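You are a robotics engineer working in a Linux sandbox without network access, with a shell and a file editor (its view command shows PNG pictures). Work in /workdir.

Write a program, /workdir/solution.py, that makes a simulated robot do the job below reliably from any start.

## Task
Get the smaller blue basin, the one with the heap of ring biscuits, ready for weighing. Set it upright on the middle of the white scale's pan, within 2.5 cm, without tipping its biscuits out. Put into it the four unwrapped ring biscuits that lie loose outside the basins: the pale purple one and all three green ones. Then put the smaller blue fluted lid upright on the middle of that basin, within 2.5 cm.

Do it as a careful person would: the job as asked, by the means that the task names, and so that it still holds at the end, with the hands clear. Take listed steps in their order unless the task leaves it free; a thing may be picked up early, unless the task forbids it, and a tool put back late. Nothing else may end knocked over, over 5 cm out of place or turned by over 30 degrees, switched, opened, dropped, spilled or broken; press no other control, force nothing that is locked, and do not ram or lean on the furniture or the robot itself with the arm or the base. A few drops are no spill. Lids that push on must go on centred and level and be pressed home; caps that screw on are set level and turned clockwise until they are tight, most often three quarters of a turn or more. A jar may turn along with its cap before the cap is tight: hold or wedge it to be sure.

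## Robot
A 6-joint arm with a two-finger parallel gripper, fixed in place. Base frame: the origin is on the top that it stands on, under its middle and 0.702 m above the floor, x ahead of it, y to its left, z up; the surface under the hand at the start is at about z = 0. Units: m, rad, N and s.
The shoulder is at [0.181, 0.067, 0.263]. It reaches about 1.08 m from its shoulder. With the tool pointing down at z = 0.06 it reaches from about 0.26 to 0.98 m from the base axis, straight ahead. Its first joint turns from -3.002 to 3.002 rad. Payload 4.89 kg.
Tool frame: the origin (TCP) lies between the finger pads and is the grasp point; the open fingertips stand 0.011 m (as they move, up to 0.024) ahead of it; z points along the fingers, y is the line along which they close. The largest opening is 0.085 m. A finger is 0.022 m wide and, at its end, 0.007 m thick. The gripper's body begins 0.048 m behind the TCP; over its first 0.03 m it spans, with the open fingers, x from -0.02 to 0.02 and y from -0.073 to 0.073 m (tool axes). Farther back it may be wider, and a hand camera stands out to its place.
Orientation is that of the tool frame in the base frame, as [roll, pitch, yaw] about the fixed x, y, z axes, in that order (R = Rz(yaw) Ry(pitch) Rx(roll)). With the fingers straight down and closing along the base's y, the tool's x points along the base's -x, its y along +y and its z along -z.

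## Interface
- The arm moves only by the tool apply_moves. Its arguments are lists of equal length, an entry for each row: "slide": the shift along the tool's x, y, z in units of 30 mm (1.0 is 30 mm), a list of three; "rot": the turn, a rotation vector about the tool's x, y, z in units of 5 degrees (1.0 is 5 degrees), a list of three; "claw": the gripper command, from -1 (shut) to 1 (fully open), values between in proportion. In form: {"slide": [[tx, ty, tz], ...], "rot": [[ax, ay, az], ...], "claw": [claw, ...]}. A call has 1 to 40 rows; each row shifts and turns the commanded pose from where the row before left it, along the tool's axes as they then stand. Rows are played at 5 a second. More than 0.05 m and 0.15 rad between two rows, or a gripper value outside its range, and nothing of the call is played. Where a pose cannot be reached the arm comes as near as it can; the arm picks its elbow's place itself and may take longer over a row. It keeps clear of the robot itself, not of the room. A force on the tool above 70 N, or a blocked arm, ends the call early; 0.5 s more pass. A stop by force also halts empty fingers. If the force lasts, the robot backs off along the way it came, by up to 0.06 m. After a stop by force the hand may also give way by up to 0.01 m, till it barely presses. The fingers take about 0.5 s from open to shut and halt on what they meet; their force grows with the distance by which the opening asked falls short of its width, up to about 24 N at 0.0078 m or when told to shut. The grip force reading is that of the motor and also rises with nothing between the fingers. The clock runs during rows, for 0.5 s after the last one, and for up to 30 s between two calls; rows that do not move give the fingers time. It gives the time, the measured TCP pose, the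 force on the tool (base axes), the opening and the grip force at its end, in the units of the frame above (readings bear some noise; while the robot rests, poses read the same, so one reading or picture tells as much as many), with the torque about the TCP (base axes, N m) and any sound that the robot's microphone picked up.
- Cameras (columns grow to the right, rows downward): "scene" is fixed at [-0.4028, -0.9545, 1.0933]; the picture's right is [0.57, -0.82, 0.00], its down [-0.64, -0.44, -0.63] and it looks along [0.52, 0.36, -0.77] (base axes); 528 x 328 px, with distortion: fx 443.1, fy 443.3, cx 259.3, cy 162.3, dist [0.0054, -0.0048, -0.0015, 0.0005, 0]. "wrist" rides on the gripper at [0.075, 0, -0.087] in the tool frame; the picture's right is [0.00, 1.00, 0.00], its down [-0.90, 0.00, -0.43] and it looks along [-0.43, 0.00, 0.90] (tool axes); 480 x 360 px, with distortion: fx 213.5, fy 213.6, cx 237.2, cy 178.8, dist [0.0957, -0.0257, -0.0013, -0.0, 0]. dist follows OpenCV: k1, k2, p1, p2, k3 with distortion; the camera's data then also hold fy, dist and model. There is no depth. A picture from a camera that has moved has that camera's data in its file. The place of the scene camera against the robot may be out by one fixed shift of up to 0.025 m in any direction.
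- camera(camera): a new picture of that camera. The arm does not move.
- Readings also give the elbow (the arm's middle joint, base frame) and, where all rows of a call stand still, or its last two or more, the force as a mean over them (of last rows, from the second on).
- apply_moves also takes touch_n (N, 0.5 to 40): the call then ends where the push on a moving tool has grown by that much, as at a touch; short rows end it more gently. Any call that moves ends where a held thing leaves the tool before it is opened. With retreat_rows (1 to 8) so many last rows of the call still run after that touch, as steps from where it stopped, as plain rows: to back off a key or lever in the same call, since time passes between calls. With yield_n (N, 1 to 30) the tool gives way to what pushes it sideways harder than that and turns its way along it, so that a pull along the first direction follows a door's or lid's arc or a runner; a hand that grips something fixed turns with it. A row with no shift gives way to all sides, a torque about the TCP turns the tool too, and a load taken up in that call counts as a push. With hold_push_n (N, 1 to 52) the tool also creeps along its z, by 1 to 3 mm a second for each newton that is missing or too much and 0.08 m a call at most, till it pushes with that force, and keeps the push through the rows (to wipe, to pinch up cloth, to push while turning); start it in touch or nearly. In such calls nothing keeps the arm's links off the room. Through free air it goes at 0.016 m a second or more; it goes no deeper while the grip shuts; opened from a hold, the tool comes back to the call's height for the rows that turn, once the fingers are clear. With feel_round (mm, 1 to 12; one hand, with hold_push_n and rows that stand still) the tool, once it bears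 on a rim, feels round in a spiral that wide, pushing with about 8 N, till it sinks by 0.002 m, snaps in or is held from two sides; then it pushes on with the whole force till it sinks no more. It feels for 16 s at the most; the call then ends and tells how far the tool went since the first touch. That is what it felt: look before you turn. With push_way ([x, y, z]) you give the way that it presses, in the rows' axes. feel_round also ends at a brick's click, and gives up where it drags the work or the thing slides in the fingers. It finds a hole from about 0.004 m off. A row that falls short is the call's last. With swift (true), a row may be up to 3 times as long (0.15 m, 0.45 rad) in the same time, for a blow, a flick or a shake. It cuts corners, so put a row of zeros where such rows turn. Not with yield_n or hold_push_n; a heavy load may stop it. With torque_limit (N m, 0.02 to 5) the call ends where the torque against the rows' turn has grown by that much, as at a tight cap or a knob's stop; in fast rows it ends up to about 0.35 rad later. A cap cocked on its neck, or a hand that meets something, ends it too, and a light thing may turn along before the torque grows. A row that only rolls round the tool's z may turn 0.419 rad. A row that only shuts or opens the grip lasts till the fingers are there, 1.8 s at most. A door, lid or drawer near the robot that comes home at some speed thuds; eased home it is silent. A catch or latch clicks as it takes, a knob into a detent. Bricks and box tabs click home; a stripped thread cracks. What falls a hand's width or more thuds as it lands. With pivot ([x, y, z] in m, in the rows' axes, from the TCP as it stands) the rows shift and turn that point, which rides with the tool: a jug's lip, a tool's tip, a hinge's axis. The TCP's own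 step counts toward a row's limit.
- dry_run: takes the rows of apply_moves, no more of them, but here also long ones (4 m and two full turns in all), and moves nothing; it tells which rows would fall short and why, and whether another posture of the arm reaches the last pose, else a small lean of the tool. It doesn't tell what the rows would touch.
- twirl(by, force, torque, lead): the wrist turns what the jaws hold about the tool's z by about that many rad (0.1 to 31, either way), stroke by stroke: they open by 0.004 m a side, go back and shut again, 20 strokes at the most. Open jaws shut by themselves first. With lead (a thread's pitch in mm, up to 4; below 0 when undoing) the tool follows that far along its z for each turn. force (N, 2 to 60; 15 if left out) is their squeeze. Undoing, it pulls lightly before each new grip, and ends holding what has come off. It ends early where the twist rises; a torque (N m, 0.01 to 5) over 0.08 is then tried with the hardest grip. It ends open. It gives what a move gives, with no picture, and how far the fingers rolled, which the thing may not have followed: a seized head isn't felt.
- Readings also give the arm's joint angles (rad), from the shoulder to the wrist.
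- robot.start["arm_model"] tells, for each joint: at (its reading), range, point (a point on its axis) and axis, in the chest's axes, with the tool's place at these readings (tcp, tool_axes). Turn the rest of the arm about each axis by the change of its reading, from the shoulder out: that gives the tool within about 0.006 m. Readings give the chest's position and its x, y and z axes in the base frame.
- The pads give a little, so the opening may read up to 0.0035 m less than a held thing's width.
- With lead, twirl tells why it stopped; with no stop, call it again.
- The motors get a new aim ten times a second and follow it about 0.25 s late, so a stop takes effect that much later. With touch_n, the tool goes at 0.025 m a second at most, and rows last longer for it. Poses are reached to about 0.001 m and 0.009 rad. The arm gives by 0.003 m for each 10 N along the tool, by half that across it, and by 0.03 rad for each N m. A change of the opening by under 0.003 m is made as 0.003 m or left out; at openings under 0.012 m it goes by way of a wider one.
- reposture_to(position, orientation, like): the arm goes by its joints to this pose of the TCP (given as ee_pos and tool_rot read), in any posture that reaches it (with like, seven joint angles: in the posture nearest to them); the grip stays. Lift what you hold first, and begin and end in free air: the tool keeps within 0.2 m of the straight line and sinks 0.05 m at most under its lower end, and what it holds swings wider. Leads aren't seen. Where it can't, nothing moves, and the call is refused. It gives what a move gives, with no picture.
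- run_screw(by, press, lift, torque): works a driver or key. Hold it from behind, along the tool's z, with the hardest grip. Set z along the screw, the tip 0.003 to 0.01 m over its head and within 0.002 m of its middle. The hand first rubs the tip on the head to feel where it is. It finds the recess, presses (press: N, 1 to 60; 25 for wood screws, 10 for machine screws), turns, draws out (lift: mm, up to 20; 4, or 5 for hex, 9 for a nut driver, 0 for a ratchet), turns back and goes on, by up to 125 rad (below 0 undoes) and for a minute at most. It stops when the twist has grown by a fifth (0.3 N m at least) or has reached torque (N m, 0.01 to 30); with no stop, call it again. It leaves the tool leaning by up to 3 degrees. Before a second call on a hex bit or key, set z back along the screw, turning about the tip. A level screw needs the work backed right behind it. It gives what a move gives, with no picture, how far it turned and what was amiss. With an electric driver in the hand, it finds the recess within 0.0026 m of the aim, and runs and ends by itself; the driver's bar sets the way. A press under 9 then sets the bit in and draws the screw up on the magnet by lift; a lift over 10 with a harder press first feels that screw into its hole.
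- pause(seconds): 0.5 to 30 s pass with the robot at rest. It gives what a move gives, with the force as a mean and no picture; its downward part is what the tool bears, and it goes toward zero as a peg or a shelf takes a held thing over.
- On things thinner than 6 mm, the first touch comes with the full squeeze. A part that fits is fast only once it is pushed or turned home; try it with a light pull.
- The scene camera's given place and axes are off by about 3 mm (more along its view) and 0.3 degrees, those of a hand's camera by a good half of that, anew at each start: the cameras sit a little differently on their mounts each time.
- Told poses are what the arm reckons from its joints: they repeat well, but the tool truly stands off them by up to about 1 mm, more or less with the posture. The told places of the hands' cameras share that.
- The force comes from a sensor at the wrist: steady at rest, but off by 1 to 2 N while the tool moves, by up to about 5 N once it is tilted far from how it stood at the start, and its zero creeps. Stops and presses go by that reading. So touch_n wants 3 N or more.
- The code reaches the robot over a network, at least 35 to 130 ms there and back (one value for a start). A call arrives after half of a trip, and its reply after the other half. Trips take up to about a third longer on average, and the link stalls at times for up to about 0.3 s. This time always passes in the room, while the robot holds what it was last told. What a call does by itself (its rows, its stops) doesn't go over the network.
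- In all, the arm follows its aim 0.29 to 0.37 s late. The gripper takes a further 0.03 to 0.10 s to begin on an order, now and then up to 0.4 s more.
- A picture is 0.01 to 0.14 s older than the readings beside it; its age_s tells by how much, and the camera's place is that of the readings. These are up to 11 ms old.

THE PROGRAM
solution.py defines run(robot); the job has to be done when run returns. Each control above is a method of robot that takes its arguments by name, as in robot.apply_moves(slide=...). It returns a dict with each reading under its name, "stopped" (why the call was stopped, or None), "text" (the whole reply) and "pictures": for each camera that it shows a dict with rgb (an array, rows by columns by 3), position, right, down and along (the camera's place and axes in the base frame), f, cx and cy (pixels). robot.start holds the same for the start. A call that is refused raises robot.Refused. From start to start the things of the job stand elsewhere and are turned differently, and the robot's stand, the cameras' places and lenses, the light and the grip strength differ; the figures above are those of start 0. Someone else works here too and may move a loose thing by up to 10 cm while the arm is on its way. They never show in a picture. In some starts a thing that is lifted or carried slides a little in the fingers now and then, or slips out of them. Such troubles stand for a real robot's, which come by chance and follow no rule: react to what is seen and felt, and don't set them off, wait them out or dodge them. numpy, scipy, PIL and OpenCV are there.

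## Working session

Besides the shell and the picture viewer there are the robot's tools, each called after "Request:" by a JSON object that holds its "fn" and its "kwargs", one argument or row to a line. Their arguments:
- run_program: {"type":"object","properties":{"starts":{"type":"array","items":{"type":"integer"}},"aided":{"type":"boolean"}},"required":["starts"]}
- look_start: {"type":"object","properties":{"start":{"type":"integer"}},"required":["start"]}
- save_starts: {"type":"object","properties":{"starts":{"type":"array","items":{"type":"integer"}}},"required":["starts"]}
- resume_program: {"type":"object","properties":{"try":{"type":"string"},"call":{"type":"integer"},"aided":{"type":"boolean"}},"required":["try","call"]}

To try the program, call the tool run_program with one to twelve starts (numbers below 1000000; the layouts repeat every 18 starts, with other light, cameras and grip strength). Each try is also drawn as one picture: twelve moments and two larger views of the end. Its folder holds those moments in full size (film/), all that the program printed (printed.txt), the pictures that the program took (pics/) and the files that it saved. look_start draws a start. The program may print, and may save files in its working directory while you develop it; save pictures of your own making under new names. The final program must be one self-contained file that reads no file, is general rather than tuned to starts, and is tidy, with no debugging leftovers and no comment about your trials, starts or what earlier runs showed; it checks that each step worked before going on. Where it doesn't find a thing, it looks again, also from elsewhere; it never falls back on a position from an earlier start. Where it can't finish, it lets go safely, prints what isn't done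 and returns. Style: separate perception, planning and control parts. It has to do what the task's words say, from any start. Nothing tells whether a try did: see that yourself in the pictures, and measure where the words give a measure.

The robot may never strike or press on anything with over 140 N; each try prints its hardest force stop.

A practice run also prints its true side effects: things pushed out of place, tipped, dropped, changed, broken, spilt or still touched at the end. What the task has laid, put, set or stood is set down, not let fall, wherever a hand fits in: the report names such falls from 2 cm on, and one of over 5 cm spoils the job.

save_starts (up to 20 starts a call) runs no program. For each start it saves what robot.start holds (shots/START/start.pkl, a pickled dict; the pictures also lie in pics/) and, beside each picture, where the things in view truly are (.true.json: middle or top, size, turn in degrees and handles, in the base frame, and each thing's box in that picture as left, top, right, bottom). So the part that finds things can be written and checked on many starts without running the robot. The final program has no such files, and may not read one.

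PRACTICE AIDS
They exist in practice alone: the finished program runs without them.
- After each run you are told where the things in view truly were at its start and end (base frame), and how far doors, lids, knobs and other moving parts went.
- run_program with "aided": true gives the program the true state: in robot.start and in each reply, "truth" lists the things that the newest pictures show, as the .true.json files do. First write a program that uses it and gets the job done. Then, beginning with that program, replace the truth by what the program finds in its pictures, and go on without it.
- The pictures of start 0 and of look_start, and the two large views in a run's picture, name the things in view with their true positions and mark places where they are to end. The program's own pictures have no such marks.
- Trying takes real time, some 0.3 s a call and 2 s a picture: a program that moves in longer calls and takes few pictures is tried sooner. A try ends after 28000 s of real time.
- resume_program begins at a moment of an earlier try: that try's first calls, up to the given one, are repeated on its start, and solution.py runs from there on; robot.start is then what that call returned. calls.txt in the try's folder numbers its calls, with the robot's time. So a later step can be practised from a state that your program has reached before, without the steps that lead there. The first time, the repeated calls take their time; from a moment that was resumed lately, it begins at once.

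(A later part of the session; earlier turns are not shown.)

```bash
cd /workdir && ls && cat build.sh faults.sh && wc -l src/* && cat src/c_plan.py
```

```text
build.sh
dev
faults.sh
pics
runs
shots
solution.py
src
start0
view
#!/bin/bash
# build.sh truth | dev | final
cd /workdir
B2=src/b2_finders.py; [ "$1" = truth ] && B2="src/b2_finders.py dev/b2_truth.py"
TAIL=dev/trace.py; [ "$1" = final ] && TAIL=/dev/null
cat src/a_head.py src/b1_camera.py $B2 src/b3_table.py src/c_plan.py src/d_control.py src/e_job.py $TAIL > solution.py
python3 -c "import ast;ast.parse(open('solution.py').read())" && wc -l solution.py
#!/bin/bash
# faults.sh COUNT kind...
cd /workdir; n=$1; shift; ./build.sh dev; cat dev/faults.py >> solution.py
echo "FAULT_COUNT = $n; FAULT_KINDS = '$*'.split()" >> solution.py
  221 src/a_head.py
  202 src/b1_camera.py
  296 src/b2_finders.py
   77 src/b3_table.py
  312 src/c_plan.py
  153 src/d_control.py
  449 src/e_job.py
 1710 total


# ======================================================================================
# Planning
# ======================================================================================

class Kinematics:
    """The arm in the posture that it starts in: elbow up, wrist short of the tool.

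    Tool poses are handled as rows of x, y, z, yaw and the two level parts of the lean.
    Their yaw is unwound so that a blend of two rows keeps off the last joint's stops.
    """
    STRETCH_RESERVE = 0.009
    ROLL_RESERVE = 0.2

    def __init__(self, start):
        model = start["arm_model"]
        points = np.add(model["point"], start["chest position"])
        tcp = np.add(model["tcp"], start["chest position"])
        left, last_axis = np.array(model["axis"][1]), np.array(model["axis"][6])
        self.base = np.array([points[0, 0], points[0, 1], points[1, 2]])
        self.upper_arm = norm(np.cross(points[3] - points[1], left))
        self.forearm = norm(np.cross(points[4] - points[3], left))
        self.forearm_offset = (points[4] - self.base) @ left
        self.wrist_offset = (points[5] - self.base) @ left
        self.wrist_link = norm(np.cross(points[6] - points[5], last_axis))
        self.hand_length = (tcp - points[5]) @ last_axis
        self.roll_limit = model["range"][6][1] - self.ROLL_RESERVE

    def bearing(self, point):
        """The direction of a point from the first joint."""
        return np.arctan2(point[..., 1] - self.base[1], point[..., 0] - self.base[0])

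    def swing(self, wrist):
        """The first joint's angle for a place of the wrist."""
        distance = np.maximum(norm((wrist - self.base)[..., :2]), self.wrist_offset)
        return self.bearing(wrist) - np.arcsin(self.wrist_offset / distance)

    @staticmethod
    def least_swing(elbow_out, wrist_out):
        """How far the arm may swing toward the post on its stand, by how far out its bulky joints are."""
        return np.maximum(np.interp(elbow_out, (0.085, 0.12, 0.185, 0.29, 0.33), (-1.985, -1.88, -1.88, -2.04, -2.15)),
                          np.interp(wrist_out, (0.29, 0.4), (-1.835, -2.15)))

    def encode(self, frame):
        fingers = frame.axes[:, 2]
        lean = fingers[:2] / np.sinc(np.arccos(np.clip(-fingers[2], -1, 1)) / np.pi)
        upright = turn([-lean[1], lean[0], 0]) @ frame.axes
        neutral = self.swing(frame.origin - self.hand_length * fingers) + np.pi
        yaw = neutral + wrapped(np.arctan2(upright[1, 0], upright[0, 0]) - neutral)
        return np.array([*frame.origin, yaw, *lean])

    @staticmethod
    def axes(poses):
        lean = np.stack([poses[..., 5], -poses[..., 4], np.zeros_like(poses[..., 4])], axis=-1)
        return turn(lean) @ turn(poses[..., 3:4] * UP) @ np.diag([1.0, -1.0, -1.0])

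    def solve(self, poses):
        """For each pose: whether it is in reach, the last joint's angle, and balls round the links."""
        axes = self.axes(poses)
        fingers = axes[..., 2]
        wrist = poses[:, :3] - self.hand_length * fingers
        swing = self.swing(wrist)
        ahead, left = heading(swing), heading(swing + np.pi / 2)
        link = np.cross(fingers, left)
        link /= norm(link)[:, None]
        bend = wrist - self.wrist_link * link
        forearm_end = bend - (self.wrist_offset - self.forearm_offset) * left
        out, up = np.sum((bend - self.base) * ahead, axis=1), bend[:, 2] - self.base[2]
        span = np.hypot(out, up)
        cosine = (self.upper_arm ** 2 + span ** 2 - self.forearm ** 2) / (2 * self.upper_arm * span)
        rise = np.arctan2(up, out) + np.arccos(np.clip(cosine, -1, 1))
        elbow = (self.base + self.forearm_offset * left
                 + self.upper_arm * (np.cos(rise)[:, None] * ahead + np.sin(rise)[:, None] * UP))
        plain_roll = swing + np.pi - poses[:, 3]
        roll = np.arctan2(np.sum(link * axes[..., 1], axis=1), -np.sum(link * axes[..., 0], axis=1))
        roll = plain_roll + wrapped(roll - plain_roll)
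        in_reach = ((span < self.upper_arm + self.forearm - self.STRETCH_RESERVE) & (out > 0.14) & (span > 0.17)
                    & (np.abs(roll) < self.roll_limit) & (swing > self.least_swing(self.upper_arm * np.cos(rise), out)))
        centres = [wrist + 0.05 * fingers, wrist, wrist - 0.02 * fingers, (wrist + bend) / 2, bend,
                   bend - 0.02 * link, (bend + forearm_end) / 2, forearm_end - 0.02 * left]
        centres += [forearm_end + part * (elbow - forearm_end) for part in np.linspace(0, 0.75, 6)]
        return in_reach, roll, np.stack(centres, axis=1)


LINK_RADIUS = 0.048


def hand_balls(opening):
    """Balls (x, y, z, radius in the tool frame) that cover the gripper and its camera."""
    pad, tip = opening / 2, fingertip_reach(opening)
    finger = [(0.007, pad + 0.004, tip - 0.004, 0.0045), (0.006, pad + 0.005, tip - 0.018, 0.006),
              (0.005, pad + 0.010, tip - 0.034, 0.010), (0.006, pad + 0.020, tip - 0.051, 0.013),
              (0.005, 0.042 + pad / 3, tip - 0.070, 0.015), (0.003, 0.055, -0.068, 0.018)]
    balls = [(sx * x, sy * y, z, radius) for x, y, z, radius in finger for sx in (1, -1) for sy in (1, -1)]
    return np.array(balls + [(0, 0, -0.07, 0.025), (0, 0, -0.11, 0.045), (0, 0, -0.15, 0.048),
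                             (0.078, 0, -0.097, 0.025), (0.05, 0, -0.125, 0.02), (-0.045, 0, -0.11, 0.03)])


@dataclass
class Load:
    """A thing in the hand: its frame there, and the tool's frames where it was taken and where it can stand."""
    shape: Shape
    in_hand: Frame
    taken_at: Frame
    colour: str = "blue"
    bound_for: Frame = None

    def shell(self, tool):
        return (tool @ self.in_hand).place(self.shape.shell)

    def balls(self):
        points = self.in_hand.place(self.shape.shell[::3])
        return np.column_stack([points, np.full(len(points), 0.003)])


class Obstacles:
    """What stands on the table, for asking how near a ball comes to it."""

    def __init__(self, relief, extra=()):
        self.relief = relief
        self.tree = cKDTree(np.vstack([relief.surface_points(), [[0.0, 0.0, -1.0]], *extra]))

    def distance(self, points):
        near = self.tree.query(points, distance_upper_bound=0.15)[0].clip(max=0.15)
        top = self.relief.height_at(points)
        return np.where((top > 0) & (points[..., 2] < top), -near, near)

    def crowding(self, points):
        """For each point as seen from above, from zero to one: how little bare table there is round it."""
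        return np.maximum(self.relief.crowding(points), self.tree.query(at_height(points, 0.03))[0] < 0.03)


class Planner:
    """Chooses poses and paths of the hand that are in reach and clear of the room."""
    RISES = np.concatenate([np.arange(0, 0.12, 0.01), np.arange(0.12, 0.42, 0.03)])

    def __init__(self, kinematics):
        self.kinematics = kinematics

    def clearance(self, poses, balls, obstacles):
        """The room left round hand and arm at each pose; minus infinity where it is out of reach.

        The links feel no touch, so only a part of their room counts.
        """
        in_reach, _, links = self.kinematics.solve(poses)
        hand = poses[:, None, :3] + balls[:, :3] @ self.kinematics.axes(poses).transpose(0, 2, 1)
        spare = obstacles.distance(links).min(axis=1) - LINK_RADIUS
        room = np.minimum((obstacles.distance(hand) - balls[:, 3]).min(axis=1),
                          np.maximum(spare - 0.015, spare / 2 - 0.003))
        return np.where(in_reach, room, -np.inf)

    def rank(self, start, options, balls, obstacles, margin):
        """Sort options, each a cost and the frames that it passes, and drop the impossible ones.

        Too little room, much turning and the last joint's stops add to the cost.
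        """
        poses = np.array([[self.kinematics.encode(frame) for frame in frames] for _, frames in options])
        room = self.clearance(poses.reshape(-1, 6), balls, obstacles).reshape(len(options), -1).min(axis=1)
        roll = np.abs(self.kinematics.solve(poses.reshape(-1, 6))[1]).reshape(len(options), -1).max(axis=1)
        here = self.kinematics.encode(start)
        turning = np.abs(np.diff(poses[..., 3], prepend=here[3])).sum(axis=1)
        costs = ([cost for cost, _ in options] + 5 * np.clip(1 - room / margin, 0, None) + 0.04 * roll ** 2
                 + 0.15 * turning + 0.5 * norm(poses[:, 0, :3] - here[:3]))
        return [options[k][1] for k in np.argsort(costs) if room[k] > 0]

    def routes(self, start, goal, balls, obstacles, margin, carrying=False):
        """Paths of poses that rise just enough to clear what lies between two frames, the best first.

        A load stays low, and over bare table where a modest detour allows it.
        """
        first, last = self.kinematics.encode(start), self.kinematics.encode(goal)
        chord = last - first
        count = int(max(norm(chord[:3]) / 0.02, norm(chord[3:]) / 0.1, 1)) + 1
        parts = np.linspace(0, 1, count + 1)[:, None]
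        sideways = np.array([-chord[1], chord[0], 0, 0, 0, 0])
        ends = self.clearance(np.array([first, last]), balls, obstacles).clip(0, margin) - 1e-6
        found = []
        for bow in (0, 0.12, -0.12, 0.24, -0.24, 0.36, -0.36):
            line = first + parts * chord + bow * 4 * parts * (1 - parts) * sideways
            if carrying:
                line[1:-1, 2] = min(first[2], last[2])
            along = np.concatenate([[0], np.cumsum(norm(np.diff(line[:, :2], axis=0)))])
            wanted = np.minimum(margin, np.minimum(ends[0] + along, ends[1] + along[-1] - along))
            path = self._raised(line, along, wanted, balls, obstacles)
            if path is not None:
                cost = (along[-1] + 2 * np.mean(path[:, 2] - line[:, 2])
                        + 2 * carrying * obstacles.crowding(line[:, :2]).mean())
                found.append((cost, np.vstack([first, path, last])))
        return [path for _, path in sorted(found, key=lambda route: route[0])]

    def _raised(self, line, along, wanted, balls, obstacles):
        """The line with each pose raised till it has the wanted room, evened out to gentle slopes."""
        need = np.full(len(line), np.nan)
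        need[[0, -1]] = 0
        for rise in self.RISES:
            left = np.flatnonzero(np.isnan(need))
            if not len(left):
                break
            room = self.clearance(line[left] + rise * np.eye(6)[2], balls, obstacles)
            need[left[room >= wanted[left]]] = rise
        if np.isnan(need).any():
            return None
        heights = np.maximum(line[:, 2], ndimage.maximum_filter1d((line[:, 2] + need) * (need > 0), 3))
        path = line.copy()
        path[:, 2] = (heights - np.abs(along[:, None] - along)).max(axis=1)
        return path if self.kinematics.solve(path)[0][1:-1].all() else None

    def view_options(self, target, height, baseline):
        """Pairs of tool frames, side by side, from which the hand camera looks down at a target."""
        above_axis = np.radians(13)
        options = []
        for yaw in self.kinematics.bearing(target) + np.pi + np.radians(np.arange(-120, 121, 30)):
            for slant in np.radians([0, 10, 20, 30, 40]):
                frame = hand_frame(np.zeros(3), yaw, CAMERA_SLANT - above_axis - slant)
                camera = target + height * (np.tan(slant) * heading(yaw) + UP)
                frame = frame.shifted(camera - frame.place(CAMERA_PLACE))
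                sides = [frame.shifted(way * baseline / 2 * frame.axes[:, 1]) for way in (1, -1)]
                options += [(3 * slant ** 2, sides), (3 * slant ** 2, sides[::-1])]
        return options

    @staticmethod
    def ring_options(ring, failed_grips):
        """Ways to take a ring by its outside, from the hover frame down to the gripping frame.

        The hand leans only about the line along which it shuts, so the pads stay upright,
        and the lower corner of the fingertips ends just over the table. Shutting along the
        line of a grip that has failed costs more.
        """
        options = []
        for pitch in np.radians([0, 8, -8, 16, -16, 24, -24, 32, -32, 38, -38]):
            sine, cosine = abs(np.sin(pitch)), np.cos(pitch)
            across = min(0.012 * sine, 0.006)
            behind_tip = (RING.edge_z - 0.002 - (0.011 - across) * sine) / cosine
            contact = [np.sign(pitch) * -across, 0, fingertip_reach(2 * RING_RADIUS) - behind_tip]
            for yaw in np.radians(np.arange(0, 360, 15)):
                frame = hand_frame(np.zeros(3), yaw, pitch)
                grip = frame.shifted(ring.place(RING.edge_z * UP) - frame.place(contact))
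                cost = 4 * pitch ** 2 + sum(1.5 * (grip.axes[:, 1] @ old.axes[:, 1]) ** 8 for old in failed_grips)
                options.append((cost, [grip.backed_off(0.05), grip.backed_off(0.025), grip.shifted(0.03 * UP), grip]))
        return options

    @staticmethod
    def basin_options(basin, pan):
        """Ways to pinch a long wall and set the basin along the scale or, if need be, across it.

        The outer fingertip props the wall from under the flange, so the basin cannot droop.
        Each way goes through the hover frame, the gripping frame and the frame at the scale.
        """
        options = []
        for way in (1, -1):
            pinch = hand_frame(BASIN_PINCH, way * np.pi / 2, roll=way * BASIN_PINCH_LEAN)
            for wall in (Frame.level(np.zeros(3), 0), HALF_TURN):
                for quarter in range(4):
                    grip, berth = basin @ wall @ pinch, pan @ Frame.level(np.zeros(3), quarter * np.pi / 2)
                    options.append((6 * (quarter % 2), [grip.backed_off(0.06), grip, berth @ wall @ pinch]))
        return options

    @staticmethod
    def lid_options(lid, basin):
        """Ways to take the lid's knob and seat the lid, through the same three frames."""
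        knob = (LID_DOME_Z + fingertip_reach(LID_KNOB_WIDTH)) * UP
        seat = basin.shifted(BASIN_LEDGE_Z * basin.axes[:, 2])
        options = []
        for quarter in range(4):
            pinch = hand_frame(knob, quarter * np.pi / 2)
            for berth in (seat, seat @ HALF_TURN):
                options.append((0.5 * (quarter % 2), [(lid @ pinch).backed_off(0.06), lid @ pinch, berth @ pinch]))
        return options

    @staticmethod
    def way_out(lid, basin):
        """The level shift that takes the lid out from under the basin's flange."""
        away = (lid.origin - basin.origin) * (1, 1, 0)
        for shift in np.arange(0, 0.1, 0.004)[:, None] * away / max(norm(away), 1e-6):
            if outside_box(basin.local(LID.edge(lid) + shift), BASIN.halves).min() > 0.01:
                return shift
        return np.zeros(3)

    @staticmethod
    def resting_options(here, load):
        """Ways to set a load down between here and where it was taken, or where it is bound; the nearer the better."""
        options, taken_at = [], load.taken_at
        if load.bound_for:
            options.append((8 * norm(load.bound_for.origin - here.origin), [load.bound_for.shifted(0.06 * UP)]))
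        for part in np.linspace(0, 1, 11):
            bend = Rotation.from_matrix(taken_at.axes @ here.axes.T).as_rotvec()
            place = taken_at.origin + (1 - part) * (here.origin - taken_at.origin) * (1, 1, 0)
            rest = Frame(place + 0.012 * UP, turn(part * bend) @ here.axes)
            options.append((3 * part, [rest.shifted(0.04 * UP), rest]))
        return options

    @staticmethod
    def drop_options(basin, heap, ring_in_hand):
        """Ways to set a held ring down on the heap; the lower it comes to lie, the better."""
        pad = RING_RADIUS + 0.005
        tips = [(x, y, fingertip_reach(2 * RING_RADIUS)) for x in (-0.008, 0.008) for y in (-pad, pad)]
        options = []
        for way in (1, -1):
            for along in np.linspace(-0.05, 0.05, 11):
                lean = way * np.clip(6 * (abs(along) - 0.02), 0, None) * np.sign(along)
                hand = hand_frame(np.zeros(3), np.arccos(way), roll=lean)
                ring = hand @ ring_in_hand
                lowest = np.vstack([ring.place(RING.shell), hand.place(tips)])
                middle = ring.place(RING.edge_z * UP)
                for across in np.linspace(-0.027, 0.027, 7):
                    shift = np.array([across - middle[0], along - middle[1], 0])
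                    floor = np.maximum(heap.height_at(lowest + shift), BASIN_FLOOR_Z)
                    rest = hand.shifted(shift + UP * (np.max(floor - lowest[:, 2]) + 0.002))
                    over = rest.shifted(UP * (BASIN_RIM_Z + 0.02 - rest.origin[2] - lowest[:, 2].min()))
                    options.append((150 * (rest.origin[2] + middle[2]) + 2 * lean ** 2, [basin @ over, basin @ rest]))
        return options
```

```bash
cd /workdir && cat src/d_control.py src/e_job.py
```

```text
# ======================================================================================
# Control
# ======================================================================================

class Arm:
    """Turns paths of poses into rows of apply_moves, always from the measured pose."""
    SLIDE_UNIT = 0.03
    TURN_UNIT = np.radians(5)
    TURN_STEP = 0.135
    MOST_ROWS = 40
    ROWS_A_LEG = 4
    GENTLE_SHORTFALL = 0.0027
    LEAST_SQUEEZE = 2.0     # N
    MOST_DRAG = 3.5         # N
    STILL = ([0.0, 0.0, 0.0], [0.0, 0.0, 0.0])

    def __init__(self, robot, kinematics):
        self.robot = robot
        self.kinematics = kinematics
        self.reading = robot.start
        self.opening = WIDEST_OPENING       # as last asked
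        self.held_width = None              # the gap when something was gripped
        self.steady_gaps = None             # the least and most gap at which it sits as it was gripped
        self.free_force = np.zeros(3)       # the force last read in free air

    @property
    def frame(self):
        axes = Rotation.from_euler("xyz", self.reading["tool_rot"]).as_matrix()
        return Frame(np.array(self.reading["ee_pos"], float), axes)

    @property
    def gap(self):
        return self.reading["finger_gap"]

    @property
    def squeeze(self):
        return self.reading["finger_force"]

    def picture(self, camera="wrist"):
        return Picture(self.robot.camera(camera=camera)["pictures"][camera],
                       self.gap if camera == "wrist" else None)

    def line(self, *frames):
        """The path from where the tool is through the frames."""
        return np.array([self.kinematics.encode(frame) for frame in (self.frame, *frames)])

    def can_follow(self, path):
        """Ask the robot, which also knows its own body, whether the path is in reach."""
        coarseness = max(1.0, self._efforts(path, 0.02, 0.1).sum() / (self.MOST_ROWS - 1))
        rows = self._rows(path, 0.02 * coarseness, 0.1 * coarseness)
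        try:
            return "every row is in reach" in self.robot.dry_run(**self._arguments(rows))["text"]
        except self.robot.Refused:
            return False

    def follow(self, path, step=0.045):
        """Go along a path through free air, and make sure that the tool has arrived."""
        stop = self._play(self._rows(path, step, self.TURN_STEP, ease=True) + [self.STILL])
        if stop:
            raise Bump(f"the arm was {stop}")
        if norm(self.frame.origin - path[-1, :3]) > 0.012:
            raise Setback("the arm fell short of its aim")
        self.free_force = np.array(self.reading["force"])

    def carry(self, path, step):
        """Follow a path leg by leg, and make sure after each that the load sits as it did and hangs free."""
        along = np.concatenate([[0], np.cumsum(self._efforts(path, step, self.TURN_STEP))])
        legs = np.minimum(along / along[-1], 0.999) * np.ceil(along[-1] / self.ROWS_A_LEG) // 1
        for leg in np.unique(legs[1:]):
            before = self.free_force
            self.follow(np.vstack([self.line(), path[1:][legs[1:] == leg]]), step)
            if self.steady_gaps and not self.steady_gaps[0] < self.gap < self.steady_gaps[1]:
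                self.steady_gaps = None
                raise Setback("what is held has slid in the fingers")
            if norm(np.maximum(self.free_force - before, (-np.inf, -np.inf, 0))) > self.MOST_DRAG:
                raise Setback("what is held touches something")

    def go(self, *frames, step=0.03):
        self.follow(self.line(*frames), step)

    def feel_toward(self, frame, step=0.0025):
        """Go slowly toward a frame, up to the first touch; return the distance that was left."""
        self._play(self._rows(self.line(frame), step, 0.05), touch_n=3.0)
        return norm(self.frame.origin - frame.origin)

    def feel_for_seat(self):
        """Bear lightly on a load that touches down and feel round, so that an edge caught on a rim drops in."""
        self._play([self.STILL] * 3, hold_push_n=5.0, feel_round=3)

    def open(self, opening):
        self.held_width = None
        self._set_fingers(opening)

    def grip_firmly(self, width):
        """Shut the fingers on a rigid part, which must turn out to be about this wide."""
        self._grip(0.0, width, leeway=0.006, play=0.0008)

    def grip_gently(self, width):
        """Shut the fingers on something brittle: enough to bear on it steadily, and no more."""
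        self._grip(width - self.GENTLE_SHORTFALL, width, leeway=0.0016, play=0.002)

    def _grip(self, opening, width, leeway, play):
        self._set_fingers(opening)
        if self.squeeze < self.LEAST_SQUEEZE or abs(self.gap - width) > leeway:
            raise Setback(f"the grip was {self.squeeze:.1f} N at {self.gap:.3f} m, on a thing {width:.3f} m wide")
        self.held_width = self.gap
        self.steady_gaps = (min(self.gap, width) - play, max(self.gap, width) + play)

    def _set_fingers(self, opening):
        self.opening = opening
        self._play([self.STILL] * 2)

    @staticmethod
    def _efforts(path, step, turn_step):
        """How many rows it takes from each pose of a path to the next."""
        moves = np.diff(path, axis=0)
        return np.maximum(norm(moves[:, :3]) / step, (np.abs(moves[:, 3]) + norm(moves[:, 4:])) / turn_step) + 1e-9

    def _rows(self, path, step, turn_step, ease=False):
        """Cut a path into rows of even length, with a gentler first and last one if wanted."""
        along = np.concatenate([[0], np.cumsum(self._efforts(path, step, turn_step))])
        shares = np.ones(max(1, int(np.ceil(along[-1] - 0.8 * ease))))
        if ease:
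            shares = np.concatenate([[0.5], shares, [0.3]])
        marks = np.concatenate([[0], np.cumsum(shares)]) * along[-1] / shares.sum()
        poses = np.column_stack([np.interp(marks, along, column) for column in path.T])
        axes = self.kinematics.axes(poses)
        slides = np.einsum("nij,ni->nj", axes[:-1], np.diff(poses[:, :3], axis=0))
        turns = Rotation.from_matrix(axes[:-1].transpose(0, 2, 1) @ axes[1:]).as_rotvec()
        return list(zip((slides / self.SLIDE_UNIT).tolist(), (turns / self.TURN_UNIT).tolist()))

    def _arguments(self, rows):
        claw = float(np.clip(2 * self.opening / WIDEST_OPENING - 1, -1, 1))
        return {"slide": [slide for slide, _ in rows], "rot": [rot for _, rot in rows],
                "claw": [claw] * len(rows)}

    def _play(self, rows, **options):
        """Play rows till they end or the robot stops them; return why it did, or None."""
        for first in range(0, len(rows), self.MOST_ROWS):
            try:
                self.reading = self.robot.apply_moves(**self._arguments(rows[first:first + self.MOST_ROWS]), **options)
            except self.robot.Refused as refusal:
                raise Setback(f"a move was refused ({refusal})") from refusal
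            stop = self.reading["stopped"]
            if self.held_width and (self.gap < self.held_width / 2 or self.squeeze < self.LEAST_SQUEEZE / 2
                                    or "left the tool" in (stop or "")):
                self.held_width = None
                raise Setback("what was held slipped out of the fingers")
            if stop:
                return stop
        return None


class Pilot:
    """Takes the hand to the best of a step's options, clear of what is known of the table."""
    TRAVEL_MARGIN = 0.025
    CARRY_MARGIN = 0.018
    CARRY_STEPS = {RING: 0.035, LID: 0.025, BASIN: 0.013}

    def __init__(self, arm, planner, table):
        self.arm = arm
        self.planner = planner
        self.table = table

    def reach(self, options, margin, without=(), load=None):
        """Go to the first frame of the best option that is wholly in reach; return its frames.

        The things in `without` are left out of account for the options themselves. On the
        way there they count, unless the hand has a load.
        """
        balls, relief = hand_balls(self.arm.gap), self.table.relief.padded()
        at_work = Obstacles(relief, self.table.solids(*without))
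        if load:
            balls, on_the_way, room = np.vstack([balls, load.balls()]), at_work, self.CARRY_MARGIN
        else:
            on_the_way, room = Obstacles(relief, self.table.solids()), self.TRAVEL_MARGIN
        ranked = self.planner.rank(self.arm.frame, options, balls, at_work, margin)[:12]
        for frames in ranked:
            paths = self.planner.routes(self.arm.frame, frames[0], balls, on_the_way, room, bool(load))
            for path in paths[:24 // len(ranked)]:
                if self.arm.can_follow(np.vstack([path, self.arm.line(*frames)[1:]])):
                    if load:
                        self.arm.carry(path, self.CARRY_STEPS[load.shape])
                    else:
                        self.arm.follow(path)
                    return frames
        raise NoWay("there is no clear way for the arm")

    def note_bump(self):
        """Take something to stand right under those links that are not over bare table."""
        links = self.planner.kinematics.solve(self.arm.line())[2][0]
        self.table.bumps.append(links[self.table.relief.crowding(links[:, :2]) > 0.5] - LINK_RADIUS * UP)


# ======================================================================================
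# The job
# ======================================================================================

class Scout:
    """Moves the hand camera about to find things, and keeps the table's record up to date."""
    HIGH = 0.5          # the camera's height for an overview, which clears all on the table
    CLOSE = 0.27

    def __init__(self, arm, planner, pilot, table):
        self.arm = arm
        self.planner = planner
        self.pilot = pilot
        self.table = table
        self.base = planner.kinematics.base * (1, 1, 0)
        self.overviewed = []
        self.surveyed = False

    def survey(self, wanted):
        """Map the surroundings of everything that the job needs before the hand goes low."""
        self._look_at_scene()
        raised = self.arm.line(self.arm.frame.shifted(UP * (self.HIGH - 0.1 - self.arm.frame.origin[2])))
        if raised[1, 2] > raised[0, 2] and self.arm.can_follow(raised):
            self.arm.follow(raised)
        self.find(SCALE, self.HIGH)
        rings = [ring for colour, count in wanted.items() for ring in self.table.likely_rings([colour])[:count]]
        places = [ring.frame.origin for ring in rings] + [frame.origin for frame in self.table.places.values()]
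        while places:
            places.sort(key=lambda place: -norm(place - self.arm.frame.origin))
            self._map_around(places.pop())
        self.surveyed = True

    def find(self, shape, height=CLOSE):
        """The frame of a thing, from a look of its own or after a search, unless that is known."""
        if shape in self.table.checked:
            return self.table.places[shape]
        for _ in self._wider_looks(self.table.places.get(shape)):
            if shape in self.table.places and self._check(shape, height):
                return self.table.places[shape]
        raise Unfinished(f"the {shape.name} was not found")

    def find_ring(self, colours):
        """A loose, unwrapped ring of one of the colours from a close look, after a search if need be; or None."""
        first_guess = next((ring.frame for ring in self.table.likely_rings(colours, most_doubt=1.2)), None)
        for looks in self._wider_looks(first_guess):
            while guesses := self.table.likely_rings(colours, most_doubt=min(1.2 + 0.1 * looks, 2.0)):
                if ring := self._check_ring(guesses[0]):
                    return ring
        return None

    def glance(self, shape, guess, load=None):
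        """A thing's frame from where the hand is, past its load if it has one, or None."""
        picture = self.arm.picture().without([load.shell(self.arm.frame)] if load else [], 5)
        return FINDERS[shape].confirm([picture], guess)

    def glance_at_ring(self, ring):
        """The ring as seen from where the hand is, or None."""
        found = find_rings([self.arm.picture()], ring.frame.origin[2])
        return next((other for other in found if other.distance(ring.frame.origin) < 0.012), None)

    def _check(self, shape, height):
        """Look at the recorded place of a thing; correct the record, or strike the thing off."""
        if height < self.HIGH:
            self._map_around(self.table.places[shape].origin)
        guess = self.table.places[shape]
        pictures = self._take_pair(guess.origin, height)
        del self.table.places[shape]
        if not pictures:
            return False
        if frame := FINDERS[shape].search(pictures, guess):
            self.table.note(shape, frame)
            self.table.checked.add(shape)
        points, noise = self._map(pictures, guess.origin, height)
        if frame and shape is BASIN:
            self.table.heap = Heap.seen(frame, pictures[0], points, noise)
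        return frame is not None

    def _check_ring(self, guess):
        """Look at the recorded place of a ring; return the unwrapped ring that is there, or None."""
        place = guess.frame.origin
        self._map_around(place)
        near = []
        if pictures := self._take_pair(place, self.CLOSE):
            self._map(pictures, place, self.CLOSE)
            near = [ring for ring in self._note_rings(pictures) if ring.distance(place) < 0.05]
        self.table.rings = [ring for ring in self.table.rings if ring is not guess]
        self.table.passed_over += [ring.frame.origin for ring in near if not ring.bare]
        near = [ring for ring in near if ring.bare and ring.colour == guess.colour]
        return min(near, key=lambda ring: ring.distance(place), default=None)

    def _wider_looks(self, last_seen):
        """Yield the count of looks taken: at once, and after each of a series of ever wider ones round a frame."""
        middle = (last_seen or self.table.places.get(BASIN) or self.arm.frame).origin * (1, 1, 0)
        places = [middle, *middle + 0.3 * heading(np.arange(6) * np.pi / 3)]
        yield 0
        for looks, place in enumerate(places, 1):
            if 0.25 < norm(place - self.base) < 1.1 and self._overview(place):
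                if looks in (1, 4):
                    self._look_at_scene()
                yield looks
        self._look_at_scene()
        yield len(places) + 1

    def _look_at_scene(self):
        self._note_all([self.arm.picture("scene")])

    def _map_around(self, place):
        """Take an overview of a place, and of furniture near the arm's way to it, unless that is done."""
        if all(norm((place - done)[:2]) > 0.18 for done in self.overviewed):
            self._overview(place * (1, 1, 0))
        for _ in range(4):
            frontier = self.table.relief.furniture_frontier()
            for done, radius in [(self.base, 0.25)] + [(done, 0.1) for done in self.overviewed]:
                frontier = frontier[norm((frontier - done)[:, :2]) > radius]
            distances = distance_from_stretch(frontier, self.base, place)
            if not np.any(distances < 0.22) or not self._overview(frontier[distances.argmin()]):
                break

    def _overview(self, target):
        """Map a place from high up; return whether the camera could get there."""
        if pictures := self._take_pair(target, self.HIGH):
            self._map(pictures, target, self.HIGH)
        return bool(pictures)

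    def _take_pair(self, target, height):
        """Two pictures of a place, taken side by side; none if the camera cannot get there."""
        options = self.planner.view_options(target, height, baseline=0.02 + 0.08 * height)
        try:
            _, beside = self.pilot.reach(options, margin=0.04)
        except NoWay:
            return []
        first = self.arm.picture()
        self.arm.go(beside)
        return [first, self.arm.picture()]

    def _map(self, pictures, target, height):
        """Add a pair to the relief, and an overview's things to the record; return its points."""
        if height >= self.HIGH:
            self.overviewed.append(target)
            self._note_all(pictures)
        points, noise = stereo_points(*pictures)
        self.table.absorb(pictures[0], points, noise)
        return points, noise

    def _note_all(self, pictures):
        for shape in (SCALE, BASIN, LID):
            guess = self.table.places.get(shape)
            in_view = guess is None or pictures[0].shows(shape.edge(guess)).mean() > 0.8
            if in_view and shape not in self.table.checked and (frame := FINDERS[shape].search(pictures, guess)):
                self.table.note(shape, frame)
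        self._note_rings(pictures)

    def _note_rings(self, pictures):
        pictures = [self.table.rest_of(picture, 2) for picture in pictures]
        found = [ring for ring in find_rings(pictures) if self.table.beyond_mouth(ring.frame.origin) > 0]
        self.table.note_rings(found, pictures)
        return found


class Handler:
    """Takes things up and sets them down again, by sight and by touch."""
    LIFT = 0.028                # of a load over what it is taken from or set on
    BASIN_OPENING = 0.042
    LID_OPENING = LID_KNOB_WIDTH + 0.02
    RING_OPENING = 2 * RING_RADIUS + 0.02
    LID_TWISTS = np.radians([0, 2.5, -2.5, 5, -5, 7.5, -7.5, 10, -10, 0])      # its round knob may turn in the fingers

    def __init__(self, arm, planner, pilot, scout, table):
        self.arm = arm
        self.planner = planner
        self.pilot = pilot
        self.scout = scout
        self.table = table
        self.load = None
        self.ring_grips = []            # all that were tried; one has failed if a ring still lies there
        self.scale_missed_at = None     # if a full look finds it there again, the basin had merely hidden it

    def set_basin_on_scale(self):
        basin, scale = self.table.places[BASIN], self.table.places[SCALE]
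        self.arm.open(self.BASIN_OPENING)
        _, grip, berth = self.pilot.reach(self.planner.basin_options(basin, scale), 0.006, without=[BASIN])
        self._take(BASIN, grip, BASIN_PINCH_WIDTH)
        self.load.bound_for = berth
        self.arm.carry(self.arm.line(self.arm.frame.shifted(self.LIFT * UP)), step=0.012)
        self._carry_to(berth.shifted(self.LIFT * UP))
        seen = self.scout.glance(SCALE, scale, self.load)
        if not (is_near(seen, scale, 0.018) or is_near(self.scale_missed_at, scale, 0.008)):
            self.scale_missed_at, self.load.bound_for = scale, None
            self.table.checked.discard(SCALE)
            self._carry_to(self.load.taken_at.shifted((PAN_Z + self.LIFT) * UP))
            raise Setback("the scale is not where it was")
        self._set_down(berth)
        self._leave(self.BASIN_OPENING)

    def take_ring(self, ring):
        self.arm.open(self.RING_OPENING)
        failed_grips = [grip for grip in self.ring_grips if is_near(grip, ring.frame, 0.03)]
        grip = self.pilot.reach(self.planner.ring_options(ring.frame, failed_grips), 0.012, without=[ring])[-1]
        seen = self.scout.glance_at_ring(ring)
        if seen is None:
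            raise Setback("the ring biscuit is not where it was")
        grip = grip.shifted(seen.frame.origin - ring.frame.origin)
        self.ring_grips.append(grip)
        self.arm.go(grip.backed_off(0.018))
        if self.arm.feel_toward(grip.backed_off(-0.014)) > 0.02:
            raise Setback("the fingers met something over the table")
        swing = fingertip_reach(seen.width) - fingertip_reach(self.RING_OPENING)
        self.arm.go(self.arm.frame.backed_off(swing + 0.0005))      # no more: a finger may stand on a cloth's edge
        self.arm.grip_gently(seen.width)
        self.table.rings.remove(ring)
        self.load = Load(RING, grip.inverse() @ seen.frame, self.arm.frame, ring.colour)

    def lay_ring_in_basin(self):
        basin = self.table.places[BASIN]
        self.table.checked.discard(BASIN)
        self.arm.go(self.arm.frame.shifted(self.LIFT * UP), step=0.015)
        options = self.planner.drop_options(basin, self.table.heap.relief, self.load.in_hand)
        over, rest = self.pilot.reach(options, 0.006, [self.table.heap], self.load)
        if not is_near(self.scout.glance(BASIN, basin, self.load), basin, 0.012):
            raise Setback("the basin is not where it was")
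        self.arm.go(rest.shifted(0.02 * UP), step=0.02)
        self.arm.feel_toward(rest.shifted(-0.02 * UP), step=0.0012)
        self._release(self.arm.gap + 0.008)
        self.arm.go(over)

    def put_lid_on_basin(self):
        lid, basin = self.table.places[LID], self.table.places[BASIN]
        self.arm.open(self.LID_OPENING)
        _, grip, seat = self.pilot.reach(self.planner.lid_options(lid, basin), 0.006, without=[LID])
        self._take(LID, grip, LID_KNOB_WIDTH)
        self.table.checked.discard(BASIN)
        start, way_out, berth = self.arm.frame, self.planner.way_out(lid, basin), seat @ self.load.in_hand
        rise = max(seat.origin[2] - start.origin[2], 0.02) + self.LIFT
        self.arm.go(start.shifted(0.045 * UP), start.shifted(0.06 * UP + way_out), start.shifted(rise * UP + way_out),
                    step=0.015)
        if held := self.scout.glance(LID, self.arm.frame @ self.load.in_hand):
            self.load.in_hand = self.arm.frame.inverse() @ held
        seat = berth @ self.load.in_hand.inverse()
        self._carry_to(seat.shifted(self.LIFT * UP))
        seen = self.scout.glance(BASIN, basin, self.load)
        if seen is None:
            raise Setback("the basin is not where it was")
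        self._set_down(seen @ basin.inverse() @ seat, self.LID_TWISTS)
        self.arm.feel_for_seat()
        self._leave(self.LID_OPENING)

    def let_go(self):
        """Set what is held down where it can stand, let go and draw back."""
        for move in (self._carry_to_rest, self._lower, self._draw_back):
            try:
                move()
            except Setback as setback:
                print(f"While letting go, {setback}.")

    def _take(self, shape, grip, width):
        """From the hover frame, look once more and grip the thing."""
        planned_for = self.table.places[shape]
        seen = self.scout.glance(shape, planned_for)
        self.table.note(shape, seen or planned_for)
        if not is_near(seen, planned_for, 0.015):
            raise Setback(f"the {shape.name} is not where it was")
        grip = seen @ planned_for.inverse() @ grip
        self.arm.go(grip.backed_off(0.03))
        if self.arm.feel_toward(grip, step=0.004) > 0.007:
            raise Setback(f"the fingers met something on their way to the {shape.name}")
        self.arm.grip_firmly(width)
        self.load = Load(shape, grip.inverse() @ seen, self.arm.frame)

    def _load_itself(self):
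        """What the record holds of the load, which is no obstacle to it."""
        return [self.load.shape, self.table.heap] if self.load.shape is BASIN else [self.load.shape]

    def _carry_to(self, frame):
        self.pilot.reach([(0, [frame])], 0.01, self._load_itself(), self.load)

    def _set_down(self, frame, twists=(0.0,)):
        """Lower the load onto a frame till it is borne.

        As long as it is borne too high, it is lifted and tried with the next of the twists.
        """
        for twist in twists:
            twisted = frame @ Frame.level(np.zeros(3), twist)
            self.arm.go(twisted.shifted(0.02 * UP), step=0.012)
            height = self.arm.feel_toward(twisted.shifted(-0.02 * UP)) - 0.02
            if height < -0.018:
                raise Setback(f"nothing bore the {self.load.shape.name}")
            if height < 0.004:
                break

    def _leave(self, opening):
        self._release(opening)
        self.arm.go(self.arm.frame.backed_off(0.06))

    def _release(self, opening):
        """Open the fingers, and record where the load is to be looked for."""
        load, self.load = self.load, None
        if load:
            frame, fell = (self.arm.frame @ load.in_hand).levelled(), self.arm.held_width is None
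            if fell:
                frame = frame.shifted((self.table.ground_under(frame.origin) - frame.origin[2]) * UP)
            if load.shape is RING:
                self.table.note_ring_let_go(load.colour, frame, fell)
            else:
                self.table.note(load.shape, frame)
        self.arm.open(opening)

    def _carry_to_rest(self):
        if self.arm.held_width:
            self.arm.go(self.arm.frame.shifted(0.04 * UP), step=0.015)
            sagging = self.arm.frame.inverse() @ (self.arm.frame @ self.load.in_hand).shifted(-0.04 * UP)
            self.pilot.reach(self.planner.resting_options(self.arm.frame, self.load), 0.01,
                             self._load_itself(), Load(self.load.shape, sagging, self.load.taken_at))

    def _lower(self):
        if self.arm.held_width:
            self.arm.feel_toward(self.arm.frame.shifted(-self.arm.frame.origin[2] * UP), step=0.004)

    def _draw_back(self):
        self._release(min(max(self.arm.gap + 0.012, self.BASIN_OPENING), WIDEST_OPENING))
        if self.arm.frame.origin[2] < 0.2:
            self.arm.go(self.arm.frame.backed_off(0.05))


class Job:
    """Works at the first step that a look shows to be undone, till there is none."""
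    RINGS = Counter(purple=1, green=3)
    MOST_ROUNDS = 25
    MOST_BUMPS = 3

    def __init__(self, robot):
        kinematics = Kinematics(robot.start)
        arm, planner = Arm(robot, kinematics), Planner(kinematics)
        self.table = Table()
        self.pilot = Pilot(arm, planner, self.table)
        self.scout = Scout(arm, planner, self.pilot, self.table)
        self.handler = Handler(arm, planner, self.pilot, self.scout, self.table)
        self.steps = [("look the table over", lambda: self.scout.surveyed, lambda: self.scout.survey(self.RINGS)),
                      ("set the basin on the scale", self._basin_is_on_scale, self.handler.set_basin_on_scale),
                      ("put the loose biscuits into the basin", lambda: not self._missing_rings(), self._add_ring),
                      ("put the lid on the basin", self._lid_is_on, self.handler.put_lid_on_basin)]
        self.steps_done = 0

    def carry_out(self):
        try:
            for _ in range(self.MOST_ROUNDS):
                if self._work_a_round():
                    print("The job is done.")
                    return
            reason = "too many attempts failed"
        except Unfinished as unfinished:
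            reason = unfinished
        self.handler.let_go()
        print(f"Stopped, as {reason}. Not done: {'; '.join(step[0] for step in self.steps[self.steps_done:])}.")

    def _work_a_round(self):
        """Do the first step that is undone, and get over a setback; return whether there was none to do."""
        try:
            for self.steps_done, (_, is_done, do) in enumerate(self.steps):
                if not is_done():
                    do()
                    return False
            return True
        except Setback as setback:
            print(f"Looking again, as {setback}.")
            if isinstance(setback, NoWay):
                self.table.checked -= {BASIN, LID}
            if isinstance(setback, Bump):
                self.pilot.note_bump()
            if len(self.table.bumps) >= self.MOST_BUMPS:
                raise Unfinished("the arm keeps meeting things") from setback
            self.handler.let_go()
            self.table.relief.distrust()
            return False

    def _basin_is_on_scale(self):
        """The basin is set down anew unless it is well within what the task allows, or filled and within that."""
        scale = self.scout.find(SCALE)
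        return stands_on(self.scout.find(BASIN), scale, 0.012 if self._missing_rings() else 0.021)

    def _missing_rings(self):
        return self.RINGS - self.table.laid_in

    def _add_ring(self):
        missing = self._missing_rings()
        if ring := self.scout.find_ring(missing):
            self.handler.take_ring(ring)
            self.handler.lay_ring_in_basin()
        elif lost := missing - self.table.fallen_near:
            raise Unfinished(f"no loose {' or '.join(lost)} ring biscuit was found")
        else:
            print("What slipped by the basin lies nowhere outside it, so it is taken to have fallen in.")
            self.table.laid_in += missing

    def _lid_is_on(self):
        lid, rim = self.scout.find(LID), self.table.places[BASIN].shifted(BASIN_RIM_Z * UP)
        return stands_on(lid, rim, 0.012) and abs(wrapped(lid.yaw - rim.yaw, np.pi)) < np.radians(10)


def stands_on(thing, support, within):
    """Whether a thing stands upright on the middle of a support."""
    return (is_near(thing, support, within) and abs(thing.origin[2] - support.origin[2]) < 0.015
            and thing.tilt < np.radians(6))


def run(robot):
    Job(robot).carry_out()
```

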